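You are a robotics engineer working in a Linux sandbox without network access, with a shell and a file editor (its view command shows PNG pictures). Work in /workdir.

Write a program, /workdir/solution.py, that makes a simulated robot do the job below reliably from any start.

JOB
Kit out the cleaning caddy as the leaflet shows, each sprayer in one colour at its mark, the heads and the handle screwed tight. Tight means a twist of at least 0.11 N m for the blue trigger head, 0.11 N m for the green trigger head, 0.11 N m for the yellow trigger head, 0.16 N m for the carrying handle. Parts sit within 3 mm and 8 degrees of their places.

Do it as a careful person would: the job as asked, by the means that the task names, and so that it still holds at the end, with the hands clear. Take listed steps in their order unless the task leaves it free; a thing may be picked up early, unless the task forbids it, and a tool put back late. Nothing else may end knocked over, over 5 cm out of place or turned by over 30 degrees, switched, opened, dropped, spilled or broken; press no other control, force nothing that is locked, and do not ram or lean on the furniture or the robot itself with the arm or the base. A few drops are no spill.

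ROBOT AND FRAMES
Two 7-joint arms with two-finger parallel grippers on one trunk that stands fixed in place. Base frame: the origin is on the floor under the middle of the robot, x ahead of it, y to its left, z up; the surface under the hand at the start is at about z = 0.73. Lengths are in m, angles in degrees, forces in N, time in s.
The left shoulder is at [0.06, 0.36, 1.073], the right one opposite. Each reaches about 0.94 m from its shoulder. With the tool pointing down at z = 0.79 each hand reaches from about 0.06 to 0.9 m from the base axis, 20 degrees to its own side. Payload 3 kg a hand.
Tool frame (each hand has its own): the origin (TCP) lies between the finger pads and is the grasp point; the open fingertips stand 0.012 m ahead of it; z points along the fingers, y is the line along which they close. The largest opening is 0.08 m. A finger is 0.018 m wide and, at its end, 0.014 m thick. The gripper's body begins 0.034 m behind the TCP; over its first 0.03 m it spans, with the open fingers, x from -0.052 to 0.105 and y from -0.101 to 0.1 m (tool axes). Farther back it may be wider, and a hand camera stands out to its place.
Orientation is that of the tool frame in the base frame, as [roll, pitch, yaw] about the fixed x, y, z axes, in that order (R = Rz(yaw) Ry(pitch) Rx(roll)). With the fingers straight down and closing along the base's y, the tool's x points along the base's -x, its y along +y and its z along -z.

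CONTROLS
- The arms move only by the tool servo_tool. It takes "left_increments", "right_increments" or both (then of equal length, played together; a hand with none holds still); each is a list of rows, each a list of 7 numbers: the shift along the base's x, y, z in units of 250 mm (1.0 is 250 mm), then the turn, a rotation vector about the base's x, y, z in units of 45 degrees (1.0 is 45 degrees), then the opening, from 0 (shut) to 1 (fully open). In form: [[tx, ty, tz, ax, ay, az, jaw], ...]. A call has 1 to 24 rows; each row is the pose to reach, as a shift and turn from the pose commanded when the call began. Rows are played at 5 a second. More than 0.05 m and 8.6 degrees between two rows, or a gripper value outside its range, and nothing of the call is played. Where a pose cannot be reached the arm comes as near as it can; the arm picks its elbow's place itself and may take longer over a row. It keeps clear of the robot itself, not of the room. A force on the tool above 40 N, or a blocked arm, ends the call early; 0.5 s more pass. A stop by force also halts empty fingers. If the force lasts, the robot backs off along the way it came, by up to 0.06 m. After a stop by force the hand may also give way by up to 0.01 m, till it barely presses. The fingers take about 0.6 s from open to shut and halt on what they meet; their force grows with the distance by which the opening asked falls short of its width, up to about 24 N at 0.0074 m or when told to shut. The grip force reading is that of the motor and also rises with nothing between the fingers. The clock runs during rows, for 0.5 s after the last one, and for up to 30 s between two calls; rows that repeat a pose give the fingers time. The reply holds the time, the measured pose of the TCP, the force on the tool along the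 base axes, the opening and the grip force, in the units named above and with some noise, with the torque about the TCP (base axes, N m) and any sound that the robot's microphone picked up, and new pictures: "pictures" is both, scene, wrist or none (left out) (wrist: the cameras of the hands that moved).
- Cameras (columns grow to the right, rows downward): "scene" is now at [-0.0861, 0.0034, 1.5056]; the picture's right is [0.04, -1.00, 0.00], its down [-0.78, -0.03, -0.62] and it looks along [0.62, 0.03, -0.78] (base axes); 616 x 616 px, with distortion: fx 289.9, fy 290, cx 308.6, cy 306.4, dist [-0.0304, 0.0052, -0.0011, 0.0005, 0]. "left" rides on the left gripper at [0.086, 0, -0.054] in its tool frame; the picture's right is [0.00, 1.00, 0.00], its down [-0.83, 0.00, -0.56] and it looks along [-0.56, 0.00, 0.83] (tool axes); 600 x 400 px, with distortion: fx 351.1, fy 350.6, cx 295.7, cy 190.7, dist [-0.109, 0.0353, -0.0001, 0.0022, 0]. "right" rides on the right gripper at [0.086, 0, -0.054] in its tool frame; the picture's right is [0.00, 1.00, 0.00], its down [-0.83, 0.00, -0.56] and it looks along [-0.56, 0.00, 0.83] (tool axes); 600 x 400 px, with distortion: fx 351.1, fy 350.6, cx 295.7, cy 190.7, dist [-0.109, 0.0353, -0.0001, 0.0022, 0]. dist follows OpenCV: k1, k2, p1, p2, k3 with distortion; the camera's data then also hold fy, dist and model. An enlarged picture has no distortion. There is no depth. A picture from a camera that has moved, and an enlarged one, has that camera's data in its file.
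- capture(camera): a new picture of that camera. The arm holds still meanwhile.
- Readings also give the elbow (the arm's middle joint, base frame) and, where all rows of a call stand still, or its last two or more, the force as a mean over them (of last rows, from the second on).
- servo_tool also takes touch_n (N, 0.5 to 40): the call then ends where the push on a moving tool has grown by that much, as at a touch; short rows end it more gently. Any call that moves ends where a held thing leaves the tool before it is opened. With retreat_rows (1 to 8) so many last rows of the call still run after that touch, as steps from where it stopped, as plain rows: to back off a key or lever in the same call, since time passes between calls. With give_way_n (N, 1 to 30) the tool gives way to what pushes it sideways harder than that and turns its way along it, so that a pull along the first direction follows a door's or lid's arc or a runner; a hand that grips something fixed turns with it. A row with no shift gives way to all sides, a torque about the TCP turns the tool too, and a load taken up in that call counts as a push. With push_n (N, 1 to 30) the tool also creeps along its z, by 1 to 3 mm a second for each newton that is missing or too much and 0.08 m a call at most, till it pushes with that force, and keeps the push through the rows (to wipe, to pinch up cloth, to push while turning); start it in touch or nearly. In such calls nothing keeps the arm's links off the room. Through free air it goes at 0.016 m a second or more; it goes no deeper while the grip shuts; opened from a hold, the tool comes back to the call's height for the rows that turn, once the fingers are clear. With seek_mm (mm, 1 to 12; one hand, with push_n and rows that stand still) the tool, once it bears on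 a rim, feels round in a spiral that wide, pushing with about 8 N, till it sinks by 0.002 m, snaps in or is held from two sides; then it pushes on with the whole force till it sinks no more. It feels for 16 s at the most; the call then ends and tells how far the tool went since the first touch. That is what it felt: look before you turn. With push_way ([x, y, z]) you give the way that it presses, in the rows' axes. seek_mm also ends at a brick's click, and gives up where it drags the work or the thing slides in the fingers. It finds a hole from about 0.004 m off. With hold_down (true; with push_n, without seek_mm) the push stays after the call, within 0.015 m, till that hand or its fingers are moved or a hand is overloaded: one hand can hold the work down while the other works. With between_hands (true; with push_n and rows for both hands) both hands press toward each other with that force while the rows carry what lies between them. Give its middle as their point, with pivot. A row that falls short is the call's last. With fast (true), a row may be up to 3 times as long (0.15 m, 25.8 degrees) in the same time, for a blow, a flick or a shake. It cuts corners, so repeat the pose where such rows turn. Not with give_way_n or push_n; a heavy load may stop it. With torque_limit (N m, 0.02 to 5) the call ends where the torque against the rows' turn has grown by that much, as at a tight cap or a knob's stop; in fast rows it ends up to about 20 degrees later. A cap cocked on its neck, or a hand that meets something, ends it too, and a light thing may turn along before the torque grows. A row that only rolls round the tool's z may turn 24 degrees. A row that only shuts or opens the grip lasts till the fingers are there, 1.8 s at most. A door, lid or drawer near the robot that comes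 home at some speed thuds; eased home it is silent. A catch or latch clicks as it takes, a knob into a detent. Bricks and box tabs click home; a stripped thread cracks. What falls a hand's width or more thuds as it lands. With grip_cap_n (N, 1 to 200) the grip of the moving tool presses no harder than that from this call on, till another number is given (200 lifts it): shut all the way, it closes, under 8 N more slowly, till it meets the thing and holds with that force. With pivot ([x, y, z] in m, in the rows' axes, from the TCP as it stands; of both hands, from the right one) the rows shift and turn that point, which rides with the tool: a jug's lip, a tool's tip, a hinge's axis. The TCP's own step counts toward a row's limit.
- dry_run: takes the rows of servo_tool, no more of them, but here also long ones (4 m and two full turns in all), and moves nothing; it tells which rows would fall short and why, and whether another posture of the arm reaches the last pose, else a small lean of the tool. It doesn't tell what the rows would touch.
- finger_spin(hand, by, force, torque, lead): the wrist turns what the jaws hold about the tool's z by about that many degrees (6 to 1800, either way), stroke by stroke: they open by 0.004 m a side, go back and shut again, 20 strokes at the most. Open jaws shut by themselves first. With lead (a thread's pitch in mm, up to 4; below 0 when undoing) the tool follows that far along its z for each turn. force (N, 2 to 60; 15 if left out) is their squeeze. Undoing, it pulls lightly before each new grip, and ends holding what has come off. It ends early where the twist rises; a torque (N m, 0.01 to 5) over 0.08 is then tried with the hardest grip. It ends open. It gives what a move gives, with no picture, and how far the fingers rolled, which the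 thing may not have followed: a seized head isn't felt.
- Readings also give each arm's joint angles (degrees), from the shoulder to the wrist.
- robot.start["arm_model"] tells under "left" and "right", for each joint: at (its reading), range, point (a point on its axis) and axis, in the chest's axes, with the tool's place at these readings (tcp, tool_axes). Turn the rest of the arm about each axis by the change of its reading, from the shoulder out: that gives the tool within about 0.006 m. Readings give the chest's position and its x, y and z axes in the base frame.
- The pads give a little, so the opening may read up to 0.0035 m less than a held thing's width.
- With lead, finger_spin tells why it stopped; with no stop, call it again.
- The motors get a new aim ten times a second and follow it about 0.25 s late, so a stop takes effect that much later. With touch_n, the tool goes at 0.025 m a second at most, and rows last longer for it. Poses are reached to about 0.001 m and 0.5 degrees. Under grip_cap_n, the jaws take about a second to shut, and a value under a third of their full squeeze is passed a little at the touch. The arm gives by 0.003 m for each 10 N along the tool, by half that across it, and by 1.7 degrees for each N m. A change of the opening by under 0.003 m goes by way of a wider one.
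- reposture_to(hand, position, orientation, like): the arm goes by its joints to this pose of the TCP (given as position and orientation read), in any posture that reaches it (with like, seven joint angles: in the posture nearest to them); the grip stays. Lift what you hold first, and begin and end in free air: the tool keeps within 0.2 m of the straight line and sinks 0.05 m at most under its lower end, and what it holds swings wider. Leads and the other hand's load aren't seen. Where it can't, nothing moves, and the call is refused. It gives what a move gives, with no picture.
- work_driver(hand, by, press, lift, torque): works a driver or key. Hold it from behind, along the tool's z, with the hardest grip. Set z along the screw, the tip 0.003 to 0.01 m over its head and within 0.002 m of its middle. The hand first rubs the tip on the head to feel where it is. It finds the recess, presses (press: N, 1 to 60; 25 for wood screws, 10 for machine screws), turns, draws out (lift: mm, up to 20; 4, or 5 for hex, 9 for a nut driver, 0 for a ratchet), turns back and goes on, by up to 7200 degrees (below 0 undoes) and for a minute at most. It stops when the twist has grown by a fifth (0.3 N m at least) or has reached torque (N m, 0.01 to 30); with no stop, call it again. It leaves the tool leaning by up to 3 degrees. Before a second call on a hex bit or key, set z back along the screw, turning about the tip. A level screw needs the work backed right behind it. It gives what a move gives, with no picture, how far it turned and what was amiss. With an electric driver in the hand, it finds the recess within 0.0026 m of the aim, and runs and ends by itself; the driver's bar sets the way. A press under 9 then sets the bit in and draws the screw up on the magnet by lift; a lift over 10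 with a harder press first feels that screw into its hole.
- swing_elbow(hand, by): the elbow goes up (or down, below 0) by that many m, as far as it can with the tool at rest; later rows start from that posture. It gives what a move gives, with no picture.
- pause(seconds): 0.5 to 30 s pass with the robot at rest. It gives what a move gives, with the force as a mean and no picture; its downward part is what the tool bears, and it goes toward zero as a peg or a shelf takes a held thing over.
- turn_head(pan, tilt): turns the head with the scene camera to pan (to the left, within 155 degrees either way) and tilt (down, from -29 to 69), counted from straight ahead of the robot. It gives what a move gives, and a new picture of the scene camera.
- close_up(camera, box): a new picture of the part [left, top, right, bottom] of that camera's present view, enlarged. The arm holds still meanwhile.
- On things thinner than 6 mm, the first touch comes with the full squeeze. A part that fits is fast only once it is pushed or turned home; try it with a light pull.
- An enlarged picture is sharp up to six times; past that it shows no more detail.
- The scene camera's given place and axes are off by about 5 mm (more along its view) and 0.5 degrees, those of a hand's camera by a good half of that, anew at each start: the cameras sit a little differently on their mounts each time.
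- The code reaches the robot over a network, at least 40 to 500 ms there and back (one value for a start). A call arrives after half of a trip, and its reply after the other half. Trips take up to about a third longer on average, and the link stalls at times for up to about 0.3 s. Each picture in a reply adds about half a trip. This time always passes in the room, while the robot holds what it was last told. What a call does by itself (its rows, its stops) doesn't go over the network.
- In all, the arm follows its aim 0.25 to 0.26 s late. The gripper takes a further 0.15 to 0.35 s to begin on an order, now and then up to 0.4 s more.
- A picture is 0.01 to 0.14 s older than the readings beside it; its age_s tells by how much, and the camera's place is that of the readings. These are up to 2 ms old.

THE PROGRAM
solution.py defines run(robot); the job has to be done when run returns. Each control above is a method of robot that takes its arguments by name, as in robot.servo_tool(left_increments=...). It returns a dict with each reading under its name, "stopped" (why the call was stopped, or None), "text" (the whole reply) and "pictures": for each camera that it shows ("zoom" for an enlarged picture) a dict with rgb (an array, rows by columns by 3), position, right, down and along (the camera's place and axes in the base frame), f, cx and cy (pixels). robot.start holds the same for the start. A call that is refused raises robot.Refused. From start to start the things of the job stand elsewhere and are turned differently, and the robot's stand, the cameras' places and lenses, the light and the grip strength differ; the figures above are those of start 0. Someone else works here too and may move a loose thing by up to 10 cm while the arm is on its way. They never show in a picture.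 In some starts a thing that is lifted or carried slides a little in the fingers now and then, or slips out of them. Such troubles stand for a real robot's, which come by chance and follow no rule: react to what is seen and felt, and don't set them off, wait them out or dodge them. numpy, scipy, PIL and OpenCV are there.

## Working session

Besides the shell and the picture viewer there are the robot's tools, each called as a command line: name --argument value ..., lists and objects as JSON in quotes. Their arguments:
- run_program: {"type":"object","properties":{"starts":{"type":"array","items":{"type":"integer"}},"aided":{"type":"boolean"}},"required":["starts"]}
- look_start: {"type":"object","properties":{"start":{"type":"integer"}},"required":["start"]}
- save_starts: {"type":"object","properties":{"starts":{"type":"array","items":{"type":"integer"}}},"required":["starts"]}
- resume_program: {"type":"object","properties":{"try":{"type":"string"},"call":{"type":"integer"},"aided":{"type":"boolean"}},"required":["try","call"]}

Start 0 reads:
clock: 0.0
left_position: [0.4704, 0.2502, 1.0034]
left_orientation: [-180.0, 0.0, -180.0]
left_force: [-0.1, -0.4, 0.9]
left_ft_torque: [0.01, -0.01, 0.0]
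left_opening: 0.0801
left_grasp_force: 0.0
left_joint angles: [7.3, -16.1, 7.6, 146.8, 2.8, 49.2, 12.8]
left_elbow: [0.0498, 0.3515, 1.4]
right_position: [0.6019, -0.1234, 0.9842]
right_orientation: [-180.0, 0.0, 180.0]
right_force: [-0.3, 0.1, 0.9]
right_ft_torque: [0.0, -0.02, 0.02]
right_opening: 0.0801
right_grasp_force: 0.1
right_joint angles: [19.0, 12.8, 4.8, 115.4, -1.4, 51.9, 24.6]
right_elbow: [0.1987, -0.3062, 1.3619]
chest position: [-0.0, -0.0002, 1.0731]
chest axes: [[1.0, -0.0002, 0.0], [0.0002, 1.0, 0.0], [0.0, 0.0, 1.0]]
head pan, tilt: [2.5, 51.3]
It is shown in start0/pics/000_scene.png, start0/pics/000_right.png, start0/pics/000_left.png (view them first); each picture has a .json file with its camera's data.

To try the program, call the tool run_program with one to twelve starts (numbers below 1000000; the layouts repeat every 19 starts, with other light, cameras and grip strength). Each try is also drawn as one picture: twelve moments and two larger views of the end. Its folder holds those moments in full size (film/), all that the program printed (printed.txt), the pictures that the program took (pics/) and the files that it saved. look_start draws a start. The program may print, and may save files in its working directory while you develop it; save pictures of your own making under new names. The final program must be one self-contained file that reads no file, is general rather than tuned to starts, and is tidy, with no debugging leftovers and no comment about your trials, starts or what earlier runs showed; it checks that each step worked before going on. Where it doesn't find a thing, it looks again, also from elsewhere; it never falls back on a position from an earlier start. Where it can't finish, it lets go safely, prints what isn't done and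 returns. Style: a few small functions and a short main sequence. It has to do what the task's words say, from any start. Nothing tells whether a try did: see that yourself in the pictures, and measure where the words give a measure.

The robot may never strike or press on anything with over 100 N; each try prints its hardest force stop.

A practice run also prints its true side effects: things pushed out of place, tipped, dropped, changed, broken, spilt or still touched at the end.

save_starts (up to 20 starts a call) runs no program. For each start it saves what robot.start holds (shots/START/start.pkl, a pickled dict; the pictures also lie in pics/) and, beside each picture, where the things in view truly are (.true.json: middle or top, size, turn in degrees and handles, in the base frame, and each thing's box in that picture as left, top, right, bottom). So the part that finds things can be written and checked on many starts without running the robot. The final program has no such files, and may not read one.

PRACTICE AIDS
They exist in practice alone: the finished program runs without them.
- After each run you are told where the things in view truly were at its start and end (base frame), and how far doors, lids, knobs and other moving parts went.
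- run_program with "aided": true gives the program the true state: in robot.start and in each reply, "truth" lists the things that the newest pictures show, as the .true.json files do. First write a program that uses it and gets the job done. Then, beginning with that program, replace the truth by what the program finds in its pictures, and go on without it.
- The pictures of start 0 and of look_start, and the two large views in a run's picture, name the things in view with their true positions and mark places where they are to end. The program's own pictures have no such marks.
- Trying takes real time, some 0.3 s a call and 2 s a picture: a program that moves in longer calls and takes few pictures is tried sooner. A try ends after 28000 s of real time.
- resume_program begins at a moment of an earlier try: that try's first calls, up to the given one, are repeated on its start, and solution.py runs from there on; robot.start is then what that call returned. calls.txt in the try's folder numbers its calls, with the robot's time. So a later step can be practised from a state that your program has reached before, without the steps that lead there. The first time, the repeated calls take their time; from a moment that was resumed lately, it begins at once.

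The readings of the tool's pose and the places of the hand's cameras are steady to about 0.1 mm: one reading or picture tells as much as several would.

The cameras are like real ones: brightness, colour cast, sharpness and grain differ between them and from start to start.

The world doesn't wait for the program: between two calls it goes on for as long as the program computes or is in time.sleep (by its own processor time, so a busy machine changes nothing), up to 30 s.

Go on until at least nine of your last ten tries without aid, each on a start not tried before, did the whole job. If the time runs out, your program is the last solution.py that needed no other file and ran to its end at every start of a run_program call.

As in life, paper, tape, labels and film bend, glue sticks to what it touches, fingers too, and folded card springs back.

```bash
cd /workdir; ls -laR . | head -50; cat start0/pics/*.json; nproc; python3 -c "import cv2, scipy, numpy; print(cv2.__version__, scipy.__version__, numpy.__version__)"
```

```text
.:
total 16
drwxr-xr-x  4 agent agent 4096 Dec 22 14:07 .
drwxr-xr-x 22 root  root  4096 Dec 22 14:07 ..
drwxr-xr-x  2 agent agent 4096 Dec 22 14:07 pics
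drwxr-xr-x  3 agent agent 4096 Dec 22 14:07 start0

./pics:
total 8
drwxr-xr-x 2 agent agent 4096 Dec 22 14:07 .
drwxr-xr-x 4 agent agent 4096 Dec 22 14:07 ..

./start0:
total 12
drwxr-xr-x 3 agent agent 4096 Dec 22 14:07 .
drwxr-xr-x 4 agent agent 4096 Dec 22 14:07 ..
drwxr-xr-x 2 agent agent 4096 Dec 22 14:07 pics

./start0/pics:
total 1024
drwxr-xr-x 2 agent agent   4096 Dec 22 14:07 .
drwxr-xr-x 3 agent agent   4096 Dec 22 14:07 ..
-rw-r--r-- 1 agent agent    270 Jan  1  1970 000_left.json
-rw-r--r-- 1 agent agent 286916 Jan  1  1970 000_left.png
-rw-r--r-- 1 agent agent    275 Jan  1  1970 000_right.json
-rw-r--r-- 1 agent agent 282533 Jan  1  1970 000_right.png
-rw-r--r-- 1 agent agent    278 Jan  1  1970 000_scene.json
-rw-r--r-- 1 agent agent 454083 Jan  1  1970 000_scene.png
{"position": [0.3848, 0.2504, 1.0572], "right": [0.0005, 1.0, -0.0007], "down": [0.8275, 0.0, 0.5615], "along": [0.5615, -0.0008, -0.8275], "f": 351.1, "cx": 295.7, "cy": 190.7, "fy": 350.6, "dist": [-0.109, 0.0353, -0.0001, 0.0022, 0], "model": "radial", "age_s": 0.03}{"position": [0.5157, -0.1235, 1.0378], "right": [0.0008, 1.0, -0.0006], "down": [0.8273, -0.0004, 0.5617], "along": [0.5617, -0.001, -0.8273], "f": 351.1, "cx": 295.7, "cy": 190.7, "fy": 350.6, "dist": [-0.109, 0.0353, -0.0001, 0.0022, 0], "model": "radial", "age_s": 0.034}{"position": [-0.0861, 0.0034, 1.5056], "right": [0.0431, -0.9991, 0.0], "down": [-0.7801, -0.0337, -0.6247], "along": [0.6241, 0.0269, -0.7809], "f": 289.9, "cx": 308.6, "cy": 306.4, "fy": 290.0, "dist": [-0.0304, 0.0052, -0.0011, 0.0005, 0], "model": "radial", "age_s": 0.029}2
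4.12.0 1.16.1 2.3.5
```

View /workdir/start0/pics/000_scene.png

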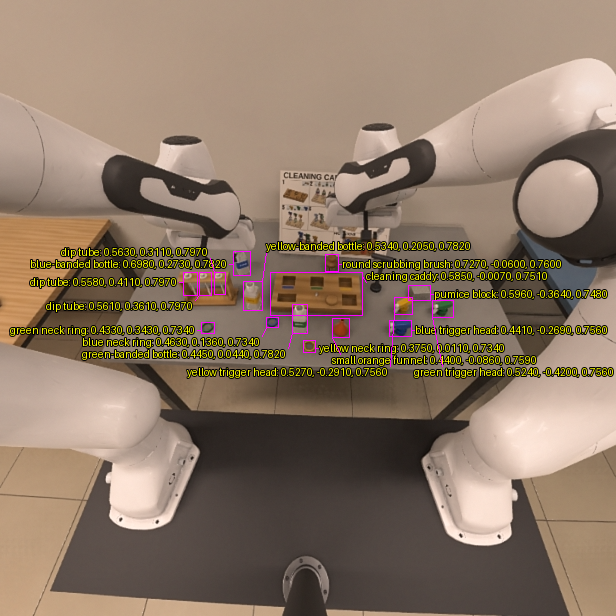

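View /workdir/start0/pics/000_right.png

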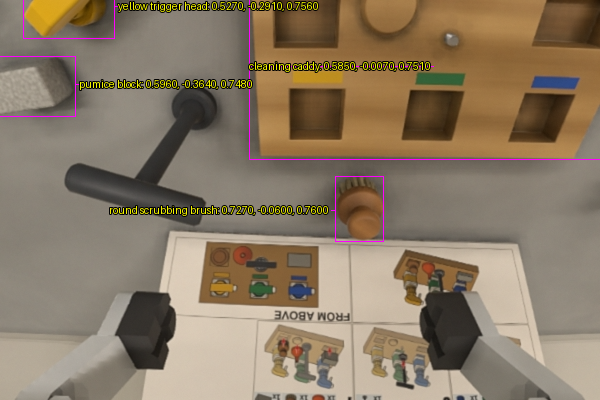

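View /workdir/start0/pics/000_left.png

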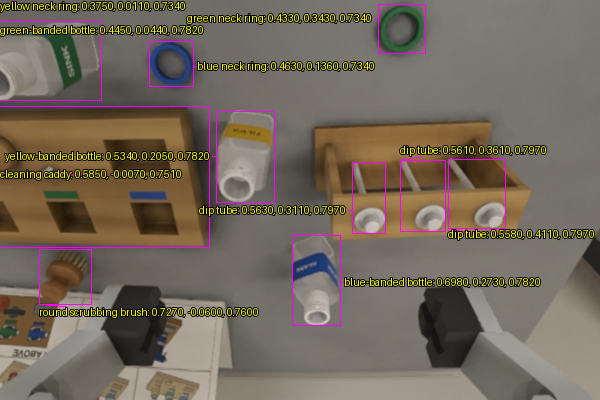

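save_starts --starts '[0,1,2,3,4,5,6,7,8,9,10,11,12,13,14,15,16,17,18]'

```text
shots/0: start.pkl, pics/000_scene.true.json, pics/000_right.true.json, pics/000_left.true.json
shots/1: start.pkl, pics/000_scene.true.json, pics/000_right.true.json, pics/000_left.true.json
shots/2: start.pkl, pics/000_scene.true.json, pics/000_right.true.json, pics/000_left.true.json
shots/3: start.pkl, pics/000_scene.true.json, pics/000_right.true.json, pics/000_left.true.json
shots/4: start.pkl, pics/000_scene.true.json, pics/000_right.true.json, pics/000_left.true.json
shots/5: start.pkl, pics/000_scene.true.json, pics/000_right.true.json, pics/000_left.true.json
shots/6: start.pkl, pics/000_scene.true.json, pics/000_right.true.json, pics/000_left.true.json
shots/7: start.pkl, pics/000_scene.true.json, pics/000_right.true.json, pics/000_left.true.json
shots/8: start.pkl, pics/000_scene.true.json, pics/000_right.true.json, pics/000_left.true.json
shots/9: start.pkl, pics/000_scene.true.json, pics/000_right.true.json, pics/000_left.true.json
shots/10: start.pkl, pics/000_scene.true.json, pics/000_right.true.json, pics/000_left.true.json
shots/11: start.pkl, pics/000_scene.true.json, pics/000_right.true.json, pics/000_left.true.json
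shots/12: start.pkl, pics/000_scene.true.json, pics/000_right.true.json, pics/000_left.true.json
shots/13: start.pkl, pics/000_scene.true.json, pics/000_right.true.json, pics/000_left.true.json
shots/14: start.pkl, pics/000_scene.true.json, pics/000_right.true.json, pics/000_left.true.json
shots/15: start.pkl, pics/000_scene.true.json, pics/000_right.true.json, pics/000_left.true.json
shots/16: start.pkl, pics/000_scene.true.json, pics/000_right.true.json, pics/000_left.true.json
shots/17: start.pkl, pics/000_scene.true.json, pics/000_right.true.json, pics/000_left.true.json
shots/18: start.pkl, pics/000_scene.true.json, pics/000_right.true.json, pics/000_left.true.json
```

```bash
cd /workdir; ls shots/0 shots/0/pics; cat shots/0/pics/000_scene.true.json; echo; python3 -c "
import pickle
s=pickle.load(open('shots/0/start.pkl','rb'))
for k,v in s.items():
    if k=='pictures':
        for c,p in v.items(): print(c,{a:(b if a!='rgb' else b.shape) for a,b in p.items()})
    else: print(k,repr(v))
"
```

```text
shots/0:
pics
start.pkl

shots/0/pics:
000_left.json
000_left.png
000_left.true.json
000_right.json
000_right.png
000_right.true.json
000_scene.json
000_scene.png
000_scene.true.json
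{"time_s": 0.0, "things": [{"name": "cleaning caddy", "centre": [0.585, -0.007, 0.751], "size": [0.3, 0.16, 0.042], "yaw": -90.0, "tilt": 0, "foot_top_z": [0.73, 0.772], "box": [270, 272, 362, 315]}, {"name": "blue-banded bottle", "centre": [0.698, 0.273, 0.782], "size": [0.044, 0.044, 0.104], "yaw": -62.0, "tilt": 0, "foot_top_z": [0.73, 0.834], "box": [233, 251, 250, 275]}, {"name": "blue neck ring", "centre": [0.463, 0.136, 0.734], "size": [0.037, 0.037, 0.008], "yaw": 170.0, "tilt": 0, "foot_top_z": [0.73, 0.738], "box": [266, 317, 278, 327]}, {"name": "dip tube", "centre": [0.558, 0.411, 0.797], "size": [0.025, 0.025, 0.102], "yaw": -87.0, "tilt": 0, "foot_top_z": [0.746, 0.848], "box": [183, 272, 197, 295]}, {"name": "green-banded bottle", "centre": [0.445, 0.044, 0.782], "size": [0.044, 0.044, 0.104], "yaw": -3.0, "tilt": 0, "foot_top_z": [0.73, 0.834], "box": [292, 304, 307, 333]}, {"name": "green neck ring", "centre": [0.433, 0.343, 0.734], "size": [0.037, 0.037, 0.008], "yaw": 123.0, "tilt": 0, "foot_top_z": [0.73, 0.738], "box": [201, 322, 214, 333]}, {"name": "dip tube", "centre": [0.561, 0.361, 0.797], "size": [0.025, 0.025, 0.102], "yaw": -87.0, "tilt": 0, "foot_top_z": [0.746, 0.848], "box": [199, 272, 211, 295]}, {"name": "yellow-banded bottle", "centre": [0.534, 0.205, 0.782], "size": [0.044, 0.044, 0.104], "yaw": -99.0, "tilt": 0, "foot_top_z": [0.73, 0.834], "box": [243, 281, 262, 310]}, {"name": "yellow neck ring", "centre": [0.375, 0.011, 0.734], "size": [0.037, 0.037, 0.008], "yaw": 55.0, "tilt": 0, "foot_top_z": [0.73, 0.738], "box": [303, 340, 315, 352]}, {"name": "dip tube", "centre": [0.563, 0.311, 0.797], "size": [0.025, 0.025, 0.102], "yaw": -87.0, "tilt": 0, "foot_top_z": [0.746, 0.848], "box": [214, 272, 225, 294]}, {"name": "pumice block",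 "centre": [0.596, -0.364, 0.748], "size": [0.06, 0.035, 0.036], "yaw": 96.0, "tilt": 0, "foot_top_z": [0.73, 0.766], "box": [408, 285, 430, 300]}, {"name": "round scrubbing brush", "centre": [0.727, -0.06, 0.76], "size": [0.047, 0.047, 0.06], "yaw": 53.0, "tilt": 0, "foot_top_z": [0.73, 0.79], "box": [325, 254, 338, 271]}, {"name": "small orange funnel", "centre": [0.44, -0.086, 0.759], "size": [0.05, 0.05, 0.058], "yaw": -18.0, "tilt": 0, "foot_top_z": [0.73, 0.788], "box": [332, 318, 349, 337]}, {"name": "blue trigger head", "centre": [0.441, -0.269, 0.756], "size": [0.069, 0.033, 0.053], "yaw": -82.0, "tilt": 0, "foot_top_z": [0.73, 0.783], "box": [389, 320, 411, 336]}, {"name": "green trigger head", "centre": [0.524, -0.42, 0.756], "size": [0.069, 0.033, 0.053], "yaw": -71.0, "tilt": 0, "foot_top_z": [0.73, 0.783], "box": [432, 300, 453, 317]}, {"name": "yellow trigger head", "centre": [0.527, -0.291, 0.756], "size": [0.069, 0.033, 0.053], "yaw": -58.0, "tilt": 0, "foot_top_z": [0.73, 0.783], "box": [394, 297, 412, 314]}]}
stopped None
text 'clock: 0.0\nleft_position: [0.4704, 0.2502, 1.0034]\nleft_orientation: [-180.0, 0.0, -180.0]\nleft_force: [-0.1, -0.4, 0.9]\nleft_ft_torque: [0.01, -0.01, 0.0]\nleft_opening: 0.0801\nleft_grasp_force: 0.0\nleft_joint angles: [7.3, -16.1, 7.6, 146.8, 2.8, 49.2, 12.8]\nleft_elbow: [0.0498, 0.3515, 1.4]\nright_position: [0.6019, -0.1234, 0.9842]\nright_orientation: [-180.0, 0.0, 180.0]\nright_force: [-0.3, 0.1, 0.9]\nright_ft_torque: [0.0, -0.02, 0.02]\nright_opening: 0.0801\nright_grasp_force: 0.1\nright_joint angles: [19.0, 12.8, 4.8, 115.4, -1.4, 51.9, 24.6]\nright_elbow: [0.1987, -0.3062, 1.3619]\nchest position: [-0.0, -0.0002, 1.0731]\nchest axes: [[1.0, -0.0002, 0.0], [0.0002, 1.0, 0.0], [0.0, 0.0, 1.0]]\nhead pan, tilt: [2.5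, 51.3]'
clock 0.0
left_position [0.4704, 0.2502, 1.0034]
left_orientation [-180.0, 0.0, -180.0]
left_force [-0.1, -0.4, 0.9]
left_ft_torque [0.01, -0.01, 0.0]
left_opening 0.0801
left_grasp_force 0.0
left_joint angles [7.3, -16.1, 7.6, 146.8, 2.8, 49.2, 12.8]
left_elbow [0.0498, 0.3515, 1.4]
right_position [0.6019, -0.1234, 0.9842]
right_orientation [-180.0, 0.0, 180.0]
right_force [-0.3, 0.1, 0.9]
right_ft_torque [0.0, -0.02, 0.02]
right_opening 0.0801
right_grasp_force 0.1
right_joint angles [19.0, 12.8, 4.8, 115.4, -1.4, 51.9, 24.6]
right_elbow [0.1987, -0.3062, 1.3619]
chest position [-0.0, -0.0002, 1.0731]
chest axes [[1.0, -0.0002, 0.0], [0.0002, 1.0, 0.0], [0.0, 0.0, 1.0]]
head pan, tilt [2.5, 51.3]
scene {'position': array([-0.0861,  0.0034,  1.5056]), 'right': array([ 0.0431, -0.9991,  0.    ]), 'down': array([-0.7801, -0.0337, -0.6247]), 'along': array([ 0.6241,  0.0269, -0.7809]), 'f': 289.9, 'cx': 308.6, 'cy': 306.4, 'fy': 290.0, 'dist': array([-0.0304,  0.0052, -0.0011,  0.0005,  0.    ]), 'model': 'radial', 'age_s': 0.029, 'rgb': (616, 616, 3)}
right {'position': array([ 0.5157, -0.1235,  1.0378]), 'right': array([ 8.e-04,  1.e+00, -6.e-04]), 'down': array([ 8.273e-01, -4.000e-04,  5.617e-01]), 'along': array([ 0.5617, -0.001 , -0.8273]), 'f': 351.1, 'cx': 295.7, 'cy': 190.7, 'fy': 350.6, 'dist': array([-1.09e-01,  3.53e-02, -1.00e-04,  2.20e-03,  0.00e+00]), 'model': 'radial', 'age_s': 0.034, 'rgb': (400, 600, 3)}
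left {'position': array([0.3848, 0.2504, 1.0572]), 'right': array([ 5.e-04,  1.e+00, -7.e-04]), 'down': array([0.8275, 0.    , 0.5615]), 'along': array([ 5.615e-01, -8.000e-04, -8.275e-01]), 'f': 351.1, 'cx': 295.7, 'cy': 190.7, 'fy': 350.6, 'dist': array([-1.09e-01,  3.53e-02, -1.00e-04,  2.20e-03,  0.00e+00]), 'model': 'radial', 'age_s': 0.03, 'rgb': (400, 600, 3)}
arm_model {'left': {'at': [7.34, -16.06, 7.6, 146.8, 2.78, 49.17, 12.82], 'range': [[-164.0, 164.0], [-99.0, 99.0], [-164.0, 164.0], [6.0, 174.0], [-164.0, 164.0], [-33.0, 179.0], [-209.0, 119.0]], 'point': [[0.06, 0.36, 0.0], [0.06, 0.36, 0.0], [-0.0267, 0.3712, 0.3037], [0.0498, 0.3503, 0.3263], [0.3847, 0.2699, 0.1375], [0.3847, 0.2699, 0.1375], [0.4705, 0.2504, 0.0305]], 'axis': [[0.0, 0.0, -1.0], [0.1277, 0.9918, 0.0], [0.2744, -0.0353, -0.961], [0.2527, 0.9669, 0.0366], [-0.7377, 0.168, 0.6539], [0.222, 0.975, 0.0], [0.0001, 0.0, 1.0]], 'slides': [False, False, False, False, False, False, False], 'tcp': [0.4705, 0.2504, -0.0695], 'tool_axes': [[-1.0, 0.0002, 0.0001], [0.0002, 1.0, 0.0], [-0.0001, 0.0, -1.0]]}, 'right': {'at': [18.97, 12.78, 4.84, 115.35, -1.37, 51.9, 24.57], 'range': [[-164.0, 164.0], [-99.0, 99.0], [-164.0, 164.0], [6.0, 174.0], [-164.0, 164.0], [-33.0, 179.0], [-209.0, 119.0]], 'point': [[0.06, -0.36, 0.0], [0.06, -0.36, 0.0], [0.1261, -0.3373, 0.3082], [0.1997, -0.3046, 0.29], [0.5217, -0.1598, 0.1181], [0.5217, -0.1598, 0.1181], [0.6018, -0.1233, 0.0111]], 'axis': [[0.0, 0.0, 1.0], [-0.3251, 0.9457, 0.0], [0.2092, 0.0719, 0.9752], [-0.4018, 0.9156, 0.0187], [0.7161, 0.3268, -0.6168], [-0.4153, 0.9097, -0.0002], [0.0003, -0.0001, -1.0]], 'slides': [False, False, False, False, False, False, False], 'tcp': [0.6018, -0.1233, -0.0889], 'tool_axes': [[-1.0, 0.0005, -0.0003], [0.0005, 1.0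, -0.0001], [0.0003, -0.0001, -1.0]]}}
```

```bash
cd /workdir; mkdir -p dev; cat > dev/mont.py <<'E'
import pickle,cv2,numpy as np,sys
def crop(i):
    s=pickle.load(open(f'shots/{i}/start.pkl','rb'))
    im=s['pictures']['scene']['rgb'][140:400,130:500]
    im=cv2.resize(im,None,fx=2,fy=2,interpolation=cv2.INTER_CUBIC)[...,::-1].copy()
    cv2.putText(im,str(i),(10,30),0,1,(0,0,255),2)
    return im
for k,ids in enumerate([range(0,6),range(6,12),range(12,18)]):
    ims=[crop(i) for i in ids]
    cv2.imwrite(f'dev/m{k}.png',np.vstack([np.hstack(ims[j:j+2]) for j in (0,2,4)]))
E
python3 dev/mont.py
python3 - <<'E'
import json
for i in range(19):
    t=json.load(open(f'/workdir/shots/{i}/pics/000_scene.true.json'))['things']
    print(i,' | '.join(f"{x['name'].replace('-banded','').replace('trigger ','').replace('neck ','').replace('round scrubbing ','').replace('small orange ','').replace('cleaning ','')} {x['centre'][0]:.2f},{x['centre'][1]:.2f},{x['yaw']:.0f}" for x in t))
E
```

```text
0 caddy 0.58,-0.01,-90 | blue bottle 0.70,0.27,-62 | blue ring 0.46,0.14,170 | dip tube 0.56,0.41,-87 | green bottle 0.45,0.04,-3 | green ring 0.43,0.34,123 | dip tube 0.56,0.36,-87 | yellow bottle 0.53,0.20,-99 | yellow ring 0.38,0.01,55 | dip tube 0.56,0.31,-87 | pumice block 0.60,-0.36,96 | brush 0.73,-0.06,53 | funnel 0.44,-0.09,-18 | blue head 0.44,-0.27,-82 | green head 0.52,-0.42,-71 | yellow head 0.53,-0.29,-58
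1 caddy 0.44,0.04,-6 | blue bottle 0.60,0.21,107 | blue ring 0.32,0.37,-81 | dip tube 0.63,0.47,-118 | green bottle 0.40,0.40,131 | green ring 0.39,0.19,-138 | dip tube 0.61,0.42,-118 | yellow bottle 0.40,0.30,2 | yellow ring 0.48,0.17,62 | dip tube 0.58,0.38,-118 | pumice block 0.58,-0.15,-90 | brush 0.60,-0.28,79 | funnel 0.49,-0.31,-177 | blue head 0.49,-0.13,-29 | green head 0.34,-0.31,-159 | yellow head 0.36,-0.12,-165
2 caddy 0.52,-0.04,-100 | blue bottle 0.36,0.10,84 | blue ring 0.42,0.34,96 | dip tube 0.51,0.28,-91 | green bottle 0.68,0.14,67 | green ring 0.31,0.35,-97 | dip tube 0.51,0.23,-91 | yellow bottle 0.36,0.02,-144 | yellow ring 0.52,0.41,-144 | dip tube 0.51,0.18,-91 | pumice block 0.37,-0.28,-47 | brush 0.33,-0.16,108 | funnel 0.46,-0.42,83 | blue head 0.32,-0.38,143 | green head 0.34,-0.47,156 | yellow head 0.45,-0.28,-25
3 caddy 0.45,-0.00,97 | blue bottle 0.65,0.15,58 | blue ring 0.31,0.35,146 | dip tube 0.60,0.37,-93 | green bottle 0.69,0.27,102 | green ring 0.45,0.50,-132 | dip tube 0.60,0.32,-93 | yellow bottle 0.39,0.41,-20 | yellow ring 0.41,0.29,-7 | dip tube 0.59,0.27,-93 | pumice block 0.55,-0.39,-50 | brush 0.64,0.04,87 | funnel 0.67,-0.39,-92 | blue head 0.35,-0.25,103 | green head 0.41,-0.38,156 | yellow head 0.46,-0.24,40
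4 caddy 0.50,0.05,-175 | blue bottle 0.56,0.20,-114 | blue ring 0.45,0.50,-87 | dip tube 0.60,0.47,-119 | green bottle 0.78,0.33,91 | green ring 0.70,0.15,3 | dip tube 0.57,0.43,-119 | yellow bottle 0.37,0.44,66 | yellow ring 0.48,0.26,64 | dip tube 0.55,0.38,-119 | pumice block 0.53,-0.20,104 | brush 0.63,-0.37,21 | funnel 0.46,-0.37,-161 | blue head 0.45,-0.21,148 | green head 0.45,-0.28,23 | yellow head 0.41,-0.13,15
5 caddy 0.50,-0.01,149 | blue bottle 0.36,0.36,2 | blue ring 0.32,0.24,93 | dip tube 0.51,0.32,-123 | green bottle 0.38,0.48,36 | green ring 0.61,0.41,-8 | dip tube 0.48,0.28,-123 | yellow bottle 0.26,-0.03,-24 | yellow ring 0.27,0.31,143 | dip tube 0.46,0.24,-123 | pumice block 0.38,-0.24,-84 | brush 0.38,-0.35,-100 | funnel 0.47,-0.34,86 | blue head 0.27,-0.29,-103 | green head 0.42,-0.51,-51 | yellow head 0.28,-0.14,122
6 caddy 0.48,-0.10,-5 | blue bottle 0.67,0.30,-145 | blue ring 0.52,0.38,118 | dip tube 0.57,0.25,-103 | green bottle 0.34,0.11,-166 | green ring 0.34,0.18,-131 | dip tube 0.56,0.21,-103 | yellow bottle 0.46,0.08,96 | yellow ring 0.32,0.32,101 | dip tube 0.55,0.16,-103 | pumice block 0.68,-0.39,70 | brush 0.55,-0.31,141 | funnel 0.47,-0.48,133 | blue head 0.34,-0.36,14 | green head 0.37,-0.52,-76 | yellow head 0.34,-0.29,10
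7 caddy 0.39,-0.00,2 | blue bottle 0.26,0.43,-87 | blue ring 0.43,0.47,20 | dip tube 0.53,0.41,-93 | green bottle 0.64,0.30,-171 | green ring 0.51,0.18,-6 | dip tube 0.53,0.36,-93 | yellow bottle 0.31,0.21,158 | yellow ring 0.36,0.38,65 | dip tube 0.53,0.31,-93 | pumice block 0.61,0.01,152 | brush 0.52,-0.40,-46 | funnel 0.64,-0.26,173 | blue head 0.41,-0.24,180 | green head 0.33,-0.32,36 | yellow head 0.31,-0.21,-56
8 caddy 0.44,0.09,-95 | blue bottle 0.43,0.61,-110 | blue ring 0.35,0.56,111 | dip tube 0.54,0.42,-86 | green bottle 0.63,0.34,114 | green ring 0.45,0.44,-177 | dip tube 0.54,0.37,-86 | yellow bottle 0.39,0.30,-174 | yellow ring 0.30,0.34,62 | dip tube 0.54,0.32,-86 | pumice block 0.50,-0.25,5 | brush 0.42,-0.40,-130 | funnel 0.31,-0.15,138 | blue head 0.45,-0.14,76 | green head 0.44,-0.32,8 | yellow head 0.29,-0.04,-177
9 caddy 0.56,0.00,-87 | blue bottle 0.48,0.22,144 | blue ring 0.45,0.37,7 | dip tube 0.59,0.40,-60 | green bottle 0.37,0.27,-62 | green ring 0.43,0.07,22 | dip tube 0.61,0.35,-60 | yellow bottle 0.70,0.03,76 | yellow ring 0.38,-0.02,44 | dip tube 0.64,0.31,-60 | pumice block 0.80,-0.41,32 | brush 0.52,-0.32,163 | funnel 0.41,-0.10,-79 | blue head 0.44,-0.23,-70 | green head 0.40,-0.41,158 | yellow head 0.35,-0.33,86
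10 caddy 0.59,-0.07,8 | blue bottle 0.61,0.08,82 | blue ring 0.60,0.45,-128 | dip tube 0.77,0.21,-118 | green bottle 0.89,0.28,-110 | green ring 0.51,0.12,146 | dip tube 0.74,0.17,-118 | yellow bottle 0.71,0.31,95 | yellow ring 0.48,0.20,54 | dip tube 0.72,0.13,-118 | pumice block 0.69,-0.35,1 | brush 0.47,-0.45,170 | funnel 0.68,-0.22,-113 | blue head 0.48,-0.34,-17 | green head 0.69,-0.50,24 | yellow head 0.56,-0.26,-34
11 caddy 0.47,-0.09,30 | blue bottle 0.56,0.18,2 | blue ring 0.35,0.31,-85 | dip tube 0.48,0.24,-91 | green bottle 0.26,0.17,92 | green ring 0.32,0.12,-87 | dip tube 0.48,0.19,-91 | yellow bottle 0.59,0.28,-28 | yellow ring 0.26,0.11,151 | dip tube 0.48,0.14,-91 | pumice block 0.64,-0.45,11 | brush 0.43,-0.27,89 | funnel 0.42,-0.45,94 | blue head 0.33,-0.36,159 | green head 0.29,-0.47,-8 | yellow head 0.24,-0.16,-93
12 caddy 0.65,-0.01,25 | blue bottle 0.48,0.21,18 | blue ring 0.43,0.07,108 | dip tube 0.68,0.29,-98 | green bottle 0.51,0.33,160 | green ring 0.51,0.47,39 | dip tube 0.67,0.24,-98 | yellow bottle 0.77,0.30,131 | yellow ring 0.42,0.33,-178 | dip tube 0.66,0.19,-98 | pumice block 0.59,-0.31,-109 | brush 0.56,-0.41,82 | funnel 0.52,-0.27,19 | blue head 0.40,-0.27,-24 | green head 0.44,-0.39,-23 | yellow head 0.48,-0.18,10
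13 caddy 0.45,-0.05,-90 | blue bottle 0.26,0.01,2 | blue ring 0.33,-0.00,-148 | dip tube 0.60,0.27,-96 | green bottle 0.46,0.16,125 | green ring 0.26,-0.08,63 | dip tube 0.59,0.21,-96 | yellow bottle 0.60,-0.02,-176 | yellow ring 0.31,0.09,56 | dip tube 0.58,0.17,-96 | pumice block 0.58,-0.16,175 | brush 0.33,-0.54,-72 | funnel 0.63,-0.25,-162 | blue head 0.51,-0.41,51 | green head 0.28,-0.32,-122 | yellow head 0.43,-0.27,113
14 caddy 0.53,-0.07,-89 | blue bottle 0.33,0.28,8 | blue ring 0.38,-0.04,153 | dip tube 0.58,0.29,-95 | green bottle 0.39,0.41,109 | green ring 0.67,0.01,38 | dip tube 0.58,0.24,-95 | yellow bottle 0.73,0.39,26 | yellow ring 0.34,0.09,114 | dip tube 0.57,0.19,-95 | pumice block 0.70,-0.27,169 | brush 0.50,-0.50,163 | funnel 0.67,-0.35,-85 | blue head 0.45,-0.38,-48 | green head 0.33,-0.49,121 | yellow head 0.43,-0.29,-162
15 caddy 0.47,-0.02,-160 | blue bottle 0.54,0.17,74 | blue ring 0.40,0.32,180 | dip tube 0.54,0.35,-90 | green bottle 0.37,0.53,105 | green ring 0.34,0.20,-41 | dip tube 0.54,0.30,-90 | yellow bottle 0.42,0.23,-133 | yellow ring 0.68,0.24,-59 | dip tube 0.54,0.25,-90 | pumice block 0.48,-0.33,-156 | brush 0.49,-0.21,-129 | funnel 0.66,-0.39,-7 | blue head 0.30,-0.33,50 | green head 0.43,-0.42,-30 | yellow head 0.37,-0.22,100
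16 caddy 0.59,-0.08,-66 | blue bottle 0.36,0.17,109 | blue ring 0.40,0.01,-169 | dip tube 0.64,0.25,-90 | green bottle 0.53,0.34,-96 | green ring 0.39,-0.09,-95 | dip tube 0.64,0.20,-90 | yellow bottle 0.48,0.19,-28 | yellow ring 0.39,0.26,132 | dip tube 0.64,0.15,-90 | pumice block 0.60,-0.46,-180 | brush 0.76,-0.47,-100 | funnel 0.57,-0.30,-9 | blue head 0.51,-0.36,0 | green head 0.41,-0.45,-135 | yellow head 0.36,-0.19,84
17 caddy 0.45,-0.05,108 | blue bottle 0.34,0.40,-116 | blue ring 0.46,0.25,136 | dip tube 0.58,0.29,-88 | green bottle 0.67,0.17,-153 | green ring 0.35,0.24,-86 | dip tube 0.58,0.24,-88 | yellow bottle 0.64,0.06,-41 | yellow ring 0.34,0.17,-69 | dip tube 0.59,0.19,-88 | pumice block 0.62,-0.32,27 | brush 0.53,-0.29,-41 | funnel 0.71,-0.42,-46 | blue head 0.41,-0.37,-14 | green head 0.35,-0.46,-153 | yellow head 0.42,-0.30,-158
18 caddy 0.44,-0.09,-85 | blue bottle 0.61,0.00,65 | blue ring 0.39,0.23,-75 | dip tube 0.50,0.29,-74 | green bottle 0.34,0.17,83 | green ring 0.30,0.27,-155 | dip tube 0.51,0.24,-74 | yellow bottle 0.29,-0.08,161 | yellow ring 0.29,0.04,128 | dip tube 0.52,0.19,-74 | pumice block 0.44,-0.40,-119 | brush 0.66,-0.48,31 | funnel 0.53,-0.43,18 | blue head 0.28,-0.30,10 | green head 0.36,-0.40,94 | yellow head 0.45,-0.32,152
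```

View /workdir/dev/m0.png

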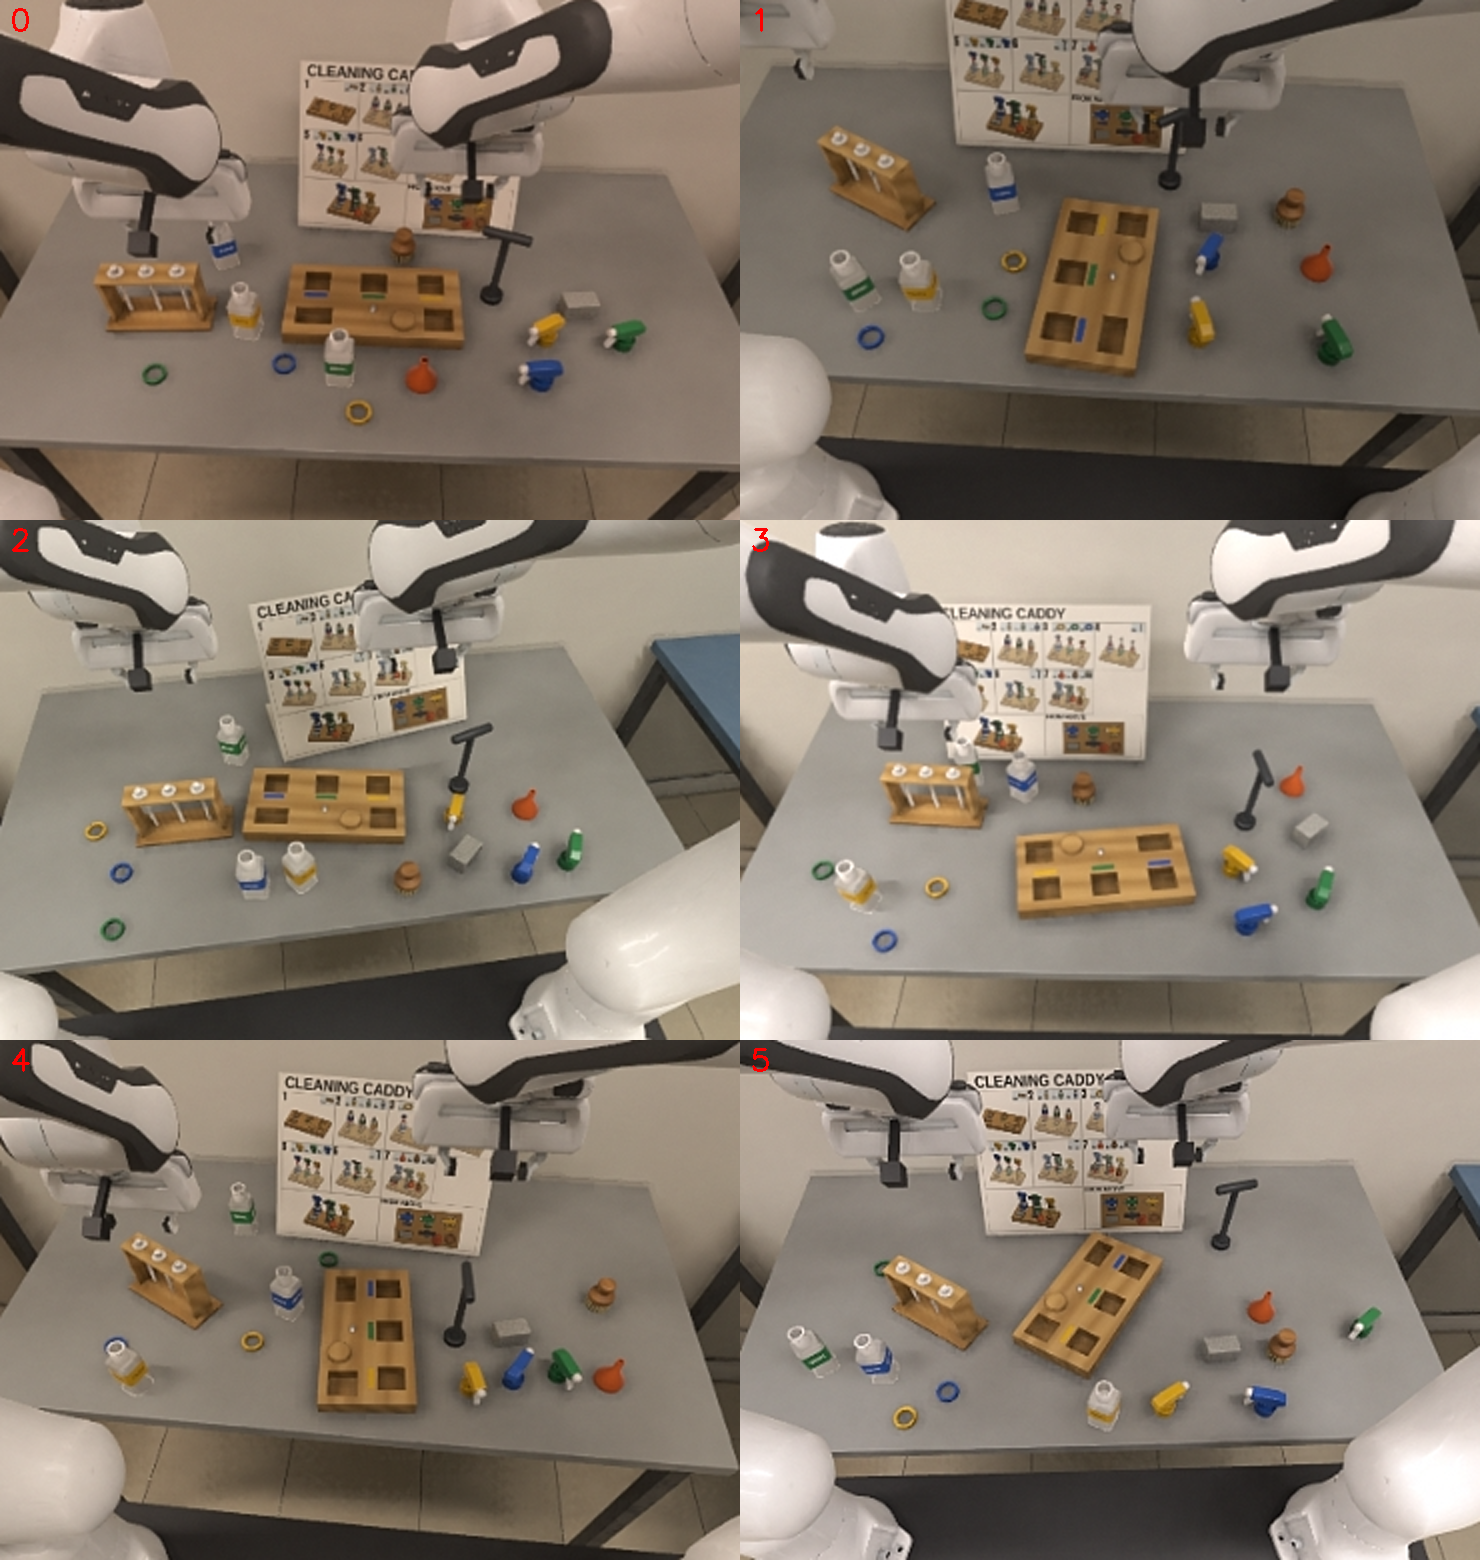

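```bash
cd /workdir; cat > solution.py <<'E'
import numpy as np, cv2, pickle
from scipy.spatial.transform import Rotation as Rot
def run(robot):
    s=robot.start
    print(s.get('truth'))
    print([m for m in dir(robot) if not m.startswith('_')])
    def rows(d,n): return [[*(np.array(d)*(i+1)/n/0.25),0,0,0,1] for i in range(n)]
    L=np.array([0.35,0.55,1.1])-s['left_position']; R=np.array([0.35,-0.55,1.1])-s['right_position']
    r=robot.servo_tool(left_increments=rows(L,14),right_increments=rows(R,14),pictures='both')
    print(r['text'])
    print(r.keys())
    for box in ([270,160,400,270],[275,165,340,215],[335,165,400,215],[275,205,340,265],[335,205,400,265],[265,255,375,345],[170,240,280,345],[360,240,470,345]):
        z=robot.close_up(camera='scene',box=box)
        print(z['text'], {k:(v if k!='rgb' else v.shape) for k,v in z['pictures']['zoom'].items()})
    z=robot.close_up(camera='left',box=[200,100,400,300])
    print(z['text'], {k:(v if k!='rgb' else v.shape) for k,v in z['pictures']['zoom'].items()})
E
```

```text
(no output)
```

run_program --starts '[0]' --aided true

```text
start 0: the program ran to its end; ended at 8 s after 10 calls; force stops 0; side effects: none; picture: runs/002_start0/film.png
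truly, at the start (base frame, m): cleaning caddy middle [0.585, -0.007, 0.751], turned -90.0 degrees; blue-banded bottle middle [0.698, 0.273, 0.782], turned -62.0 degrees; blue neck ring middle [0.463, 0.136, 0.734], turned 170.0 degrees; dip tube middle [0.558, 0.411, 0.797], turned -87.0 degrees; green-banded bottle middle [0.445, 0.044, 0.782], turned -3.0 degrees; green neck ring middle [0.433, 0.343, 0.734], turned 123.0 degrees; dip tube middle [0.561, 0.361, 0.797], turned -87.0 degrees; yellow-banded bottle middle [0.534, 0.205, 0.782], turned -99.0 degrees; yellow neck ring middle [0.375, 0.011, 0.734], turned 55.0 degrees; dip tube middle [0.563, 0.311, 0.797], turned -87.0 degrees; pumice block middle [0.596, -0.364, 0.748], turned 96.0 degrees; round scrubbing brush middle [0.727, -0.06, 0.76], turned 53.0 degrees; small orange funnel middle [0.44, -0.086, 0.759], turned -18.0 degrees; blue trigger head middle [0.441, -0.269, 0.756], turned -82.0 degrees; green trigger head middle [0.524, -0.42, 0.756], turned -71.0 degrees; yellow trigger head middle [0.527, -0.291, 0.756], turned -58.0 degrees
truly, at the end (base frame, m): cleaning caddy middle [0.585, -0.007, 0.751], turned -90.0 degrees; blue-banded bottle middle [0.698, 0.273, 0.782], turned -62.0 degrees; blue neck ring middle [0.463, 0.136, 0.734], turned 170.0 degrees; dip tube middle [0.558, 0.411, 0.797], turned -87.0 degrees; green-banded bottle middle [0.445, 0.044, 0.782], turned -3.0 degrees; green neck ring middle [0.433, 0.343, 0.734], turned 123.0 degrees; dip tube middle [0.561, 0.361, 0.797], turned -87.0 degrees; yellow-banded bottle middle [0.534, 0.205, 0.782], turned -99.0 degrees; yellow neck ring middle [0.375, 0.011, 0.734], turned 55.0 degrees; dip tube middle [0.563, 0.311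, 0.797], turned -87.0 degrees; pumice block middle [0.596, -0.364, 0.748], turned 96.0 degrees; round scrubbing brush middle [0.727, -0.06, 0.76], turned 53.0 degrees; small orange funnel middle [0.44, -0.086, 0.759], turned -18.0 degrees; blue trigger head middle [0.441, -0.269, 0.756], turned -82.0 degrees; green trigger head middle [0.524, -0.42, 0.756], turned -71.0 degrees; yellow trigger head middle [0.527, -0.291, 0.756], turned -58.0 degrees
e_s': 0.034, 'rgb': (616, 616, 3)}
9.42 times; it has an f, cx and cy of its own {'position': array([-0.0861,  0.0034,  1.5056]), 'right': array([ 0.0433, -0.9991,  0.    ]), 'down': array([-0.7801, -0.0338, -0.6247]), 'along': array([ 0.6241,  0.0271, -0.7809]), 'f': 2730.4, 'cx': 318.7, 'cy': 1409.0, 'age_s': 0.04, 'rgb': (616, 616, 3)}
9.38 times; it has an f, cx and cy of its own {'position': array([-0.0861,  0.0034,  1.5056]), 'right': array([ 0.0433, -0.9991,  0.    ]), 'down': array([-0.7801, -0.0338, -0.6247]), 'along': array([ 0.6241,  0.0271, -0.7809]), 'f': 2719.8, 'cx': -248.1, 'cy': 1405.9, 'age_s': 0.026, 'rgb': (616, 616, 3)}
9.44 times; it has an f, cx and cy of its own {'position': array([-0.0861,  0.0034,  1.5056]), 'right': array([ 0.0433, -0.9991,  0.    ]), 'down': array([-0.7801, -0.0338, -0.6247]), 'along': array([ 0.6241,  0.0271, -0.7809]), 'f': 2737.5, 'cx': 318.8, 'cy': 983.1, 'age_s': 0.045, 'rgb': (616, 616, 3)}
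9.42 times; it has an f, cx and cy of its own {'position': array([-0.0861,  0.0034,  1.5056]), 'right': array([ 0.0433, -0.9991,  0.    ]), 'down': array([-0.7801, -0.0338, -0.6247]), 'along': array([ 0.6241,  0.0271, -0.7809]), 'f': 2730.4, 'cx': -249.1, 'cy': 982.5, 'age_s': 0.024, 'rgb': (616, 616, 3)}
5.59 times; it has an f, cx and cy of its own {'position': array([-0.0861,  0.0034,  1.5056]), 'right': array([ 0.0433, -0.9991,  0.    ]), 'down': array([-0.7801, -0.0338, -0.6247]), 'along': array([ 0.6241,  0.0271, -0.7809]), 'f': 1620.9, 'cx': 244.0, 'cy': 343.4, 'age_s': 0.03, 'rgb': (616, 616, 3)}
5.54 times; it has an f, cx and cy of its own {'position': array([-0.0861,  0.0034,  1.5056]), 'right': array([ 0.0433, -0.9991,  0.    ]), 'down': array([-0.7801, -0.0338, -0.6247]), 'along': array([ 0.6241,  0.0271, -0.7809]), 'f': 1606.0, 'cx': 774.6, 'cy': 385.1, 'age_s': 0.035, 'rgb': (616, 616, 3)}
5.53 times; it has an f, cx and cy of its own {'position': array([-0.0861,  0.0034,  1.5056]), 'right': array([ 0.0433, -0.9991,  0.    ]), 'down': array([-0.7801, -0.0338, -0.6247]), 'along': array([ 0.6241,  0.0271, -0.7809]), 'f': 1602.3, 'cx': -284.3, 'cy': 385.0, 'age_s': 0.028, 'rgb': (616, 616, 3)}
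1.94 times; it has an f, cx and cy of its own {'position': array([0.2639, 0.5508, 1.1544]), 'right': array([ 4.e-04,  1.e+00, -2.e-04]), 'down': array([ 8.277e-01, -1.000e-04,  5.611e-01]), 'along': array([ 5.611e-01, -4.000e-04, -8.277e-01]), 'f': 681.3, 'cx': 291.8, 'cy': 179.0, 'age_s': 0.038, 'rgb': (396, 600, 3)}
```

```bash
cd /workdir; ls -R runs/002_start0; cat runs/002_start0/printed.txt | head -40 | cut -c1-600; cat runs/002_start0/calls.txt
```

```text
runs/002_start0:
calls.txt
film
film.png
pics
printed.txt
solution.py

runs/002_start0/film:
00_0s.png
01_0s.png
02_0s.png
03_3s.png
04_3s.png
05_3s.png
06_3s.png
07_3s.png
08_3s.png
09_8s.png
10_8s.png
11_8s.png

runs/002_start0/pics:
000_left.json
000_left.png
000_right.json
000_right.png
000_scene.json
000_scene.png
001_left.json
001_left.png
001_right.json
001_right.png
001_scene.json
001_scene.png
002_zoom.json
002_zoom.png
003_zoom.json
003_zoom.png
004_zoom.json
004_zoom.png
005_zoom.json
005_zoom.png
006_zoom.json
006_zoom.png
007_zoom.json
007_zoom.png
008_zoom.json
008_zoom.png
009_zoom.json
009_zoom.png
010_zoom.json
010_zoom.png
[{'name': 'cleaning caddy', 'centre': [0.585, -0.007, 0.751], 'size': [0.3, 0.16, 0.042], 'yaw': -90.0, 'tilt': 0, 'foot_top_z': [0.73, 0.772]}, {'name': 'blue-banded bottle', 'centre': [0.698, 0.273, 0.782], 'size': [0.044, 0.044, 0.104], 'yaw': -62.0, 'tilt': 0, 'foot_top_z': [0.73, 0.834]}, {'name': 'blue neck ring', 'centre': [0.463, 0.136, 0.734], 'size': [0.037, 0.037, 0.008], 'yaw': 170.0, 'tilt': 0, 'foot_top_z': [0.73, 0.738]}, {'name': 'dip tube', 'centre': [0.558, 0.411, 0.797], 'size': [0.025, 0.025, 0.102], 'yaw': -87.0, 'tilt': 0, 'foot_top_z': [0.746, 0.848]}, {'name': 'green-ba
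['Refused', 'start']
clock: 3.5
left_position: [0.3496, 0.5509, 1.1005]
left_orientation: [-179.9, 0.0, 179.9]
left_force: [0.3, -0.6, -0.6]
left_ft_torque: [0.01, -0.02, -0.02]
left_opening: 0.0801
left_grasp_force: 0.1
left_joint angles: [-11.7, -40.0, -18.9, 149.2, -12.6, 69.7, -22.0]
left_elbow: [-0.0832, 0.3561, 1.3647]
right_position: [0.348, -0.5507, 1.0982]
right_orientation: [179.8, 0.1, -180.0]
right_force: [0.6, -0.2, -0.2]
right_ft_torque: [0.0, 0.02, -0.02]
right_opening: 0.0801
right_grasp_force: 0.1
right_joint angles: [-7.7, -41.2, -22.5, 149.6, -15.3, 70.1, -19.6]
right_elbow: [-0.0908, -0.3707, 1.3602]
left joints allow a turn about the tool's z of: [230.0, -210.0]
right joints allow a turn about the tool's z of: [210.0, -230.0]
chest position: [0.0001, -0.0002, 1.0731]
chest axes: [[1.0, 0.0, -0.0001], [0.0, 1.0, 0.0], [0.0001, 0.0, 1.0]]
head pan, tilt: [2.5, 51.3]
dict_keys(['stopped', 'text', 'clock', 'left_position', 'left_orientation', 'left_force', 'left_ft_torque', 'left_opening', 'left_grasp_force', 'left_joint angles', 'left_elbow', 'right_position', 'right_orientation', 'right_force', 'right_ft_torque', 'right_opening', 'right_grasp_force', 'right_joint angles', 'right_elbow', "left joints allow a turn about the tool's z of", "right joints allow a turn about the tool's z of", 'chest position', 'chest axes', 'head pan, tilt', 'truth', 'pictures'])
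4.70 times; it has an f, cx and cy of its own {'position': array([-0.0861,  0.0034,  1.5056]), 'right': array([ 0.0433, -0.9991,  0.    ]), 'down': array([-0.7801, -0.0338, -0.6247]), 'along': array([ 0.6241,  0.0271, -0.7809]), 'f': 1362.5, 'cx': 182.7, 'cy': 740.1, 'age_s': 0.034, 'rgb': (616, 616, 3)}
9.42 times; it has an f, cx and cy of its own {'position': array([-0.0861,  0.0034,  1.5056]), 'right': array([ 0.0433, -0.9991,  0.    ]), 'down': array([-0.7801, -0.0338, -0.6247]), 'along': array([ 0.6241,  0.0271, -0.7809]), 'f': 2730.4, 'cx': 318.7, 'cy': 1409.0, 'age_s': 0.04, 'rgb': (616, 616, 3)}
9.38 times; it has an f, cx and cy of its own {'position': array([-0.0861,  0.0034,  1.5056]), 'right': array([ 0.0433, -0.9991,  0.    ]), 'down': array([-0.7801, -0.0338, -0.6247]), 'along': array([ 0.6241,  0.0271, -0.7809]), 'f': 2719.8, 'cx': -248.1, 'cy': 1405.9, 'age_s': 0.026, 'rgb': (616, 616, 3)}
9.44 times; it has an f, cx and cy of its own {'position': array([-0.0861,  0.0034,  1.5056]), 'right': array([ 0.0433, -0.9991,  0.    ]), 'down': array([-0.7801, -0.0338, -0.6247]), 'along': array([ 0.6241,  0.0271, -0.7809]), 'f': 2737.5, 'cx': 318.8, 'cy': 983.1, 'age_s': 0.045, 'rgb': (616, 616, 3)}
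9.42 times; it has an f, cx and cy of its own {'position': array([-0.0861,  0.0034,  1.5056]), 'right': array([ 0.0433, -0.9991,  0.    ]), 'down': array([-0.7801, -0.0338, -0.6247]), 'along': array([ 0.6241,  0.0271, -0.7809]), 'f': 2730.4, 'cx': -249.1, 'cy': 982.5, 'age_s': 0.024, 'rgb': (616, 616, 3)}
5.59 times; it has an f, cx and cy of its own {'position': array([-0.0861,  0.0034,  1.5056]), 'right': array([ 0.0433, -0.9991,  0.    ]), 'down': array([-0.7801, -0.0338, -0.6247]), 'along': array([ 0.6241,  0.0271, -0.7809]), 'f': 1620.9, 'cx': 244.0, 'cy': 343.4, 'age_s': 0.03, 'rgb': (616, 616, 3)}
5.54 times; it has an f, cx and cy of its own {'position': array([-0.0861,  0.0034,  1.5056]), 'right': array([ 0.0433, -0.9991,  0.    ]), 'down': array([-0.7801, -0.0338, -0.6247]), 'along': array([ 0.6241,  0.0271, -0.7809]), 'f': 1606.0, 'cx': 774.6, 'cy': 385.1, 'age_s': 0.035, 'rgb': (616, 616, 3)}
5.53 times; it has an f, cx and cy of its own {'position': array([-0.0861,  0.0034,  1.5056]), 'right': array([ 0.0433, -0.9991,  0.    ]), 'down': array([-0.7801, -0.0338, -0.6247]), 'along': array([ 0.6241,  0.0271, -0.7809]), 'f': 1602.3, 'cx': -284.3, 'cy': 385.0, 'age_s': 0.028, 'rgb': (616, 616, 3)}
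1.94 times; it has an f, cx and cy of its own {'position': array([0.2639, 0.5508, 1.1544]), 'right': array([ 4.e-04,  1.e+00, -2.e-04]), 'down': array([ 8.277e-01, -1.000e-04,  5.611e-01]), 'along': array([ 5.611e-01, -4.000e-04, -8.277e-01]), 'f': 681.3, 'cx': 291.8, 'cy': 179.0, 'age_s': 0.038, 'rgb': (396, 600, 3)}
1 3.5 s servo_tool
2 4.2 s close_up
3 4.6 s close_up
4 5.0 s close_up
5 5.5 s close_up
6 5.9 s close_up
7 6.4 s close_up
8 6.8 s close_up
9 7.3 s close_up
10 7.7 s close_up
```

```bash
cd /workdir; python3 - <<'E'
import cv2,numpy as np
p='runs/002_start0/pics/'
I=[cv2.imread(p+f'{i:03d}_zoom.png') for i in range(2,10)]
cv2.imwrite('dev/a.png',np.vstack([np.hstack(I[1:3]),np.hstack(I[3:5])]))
cv2.imwrite('dev/b.png',np.vstack([np.hstack([I[0],I[5]]),np.hstack(I[6:8])]))
E
```

```text
(no output)
```

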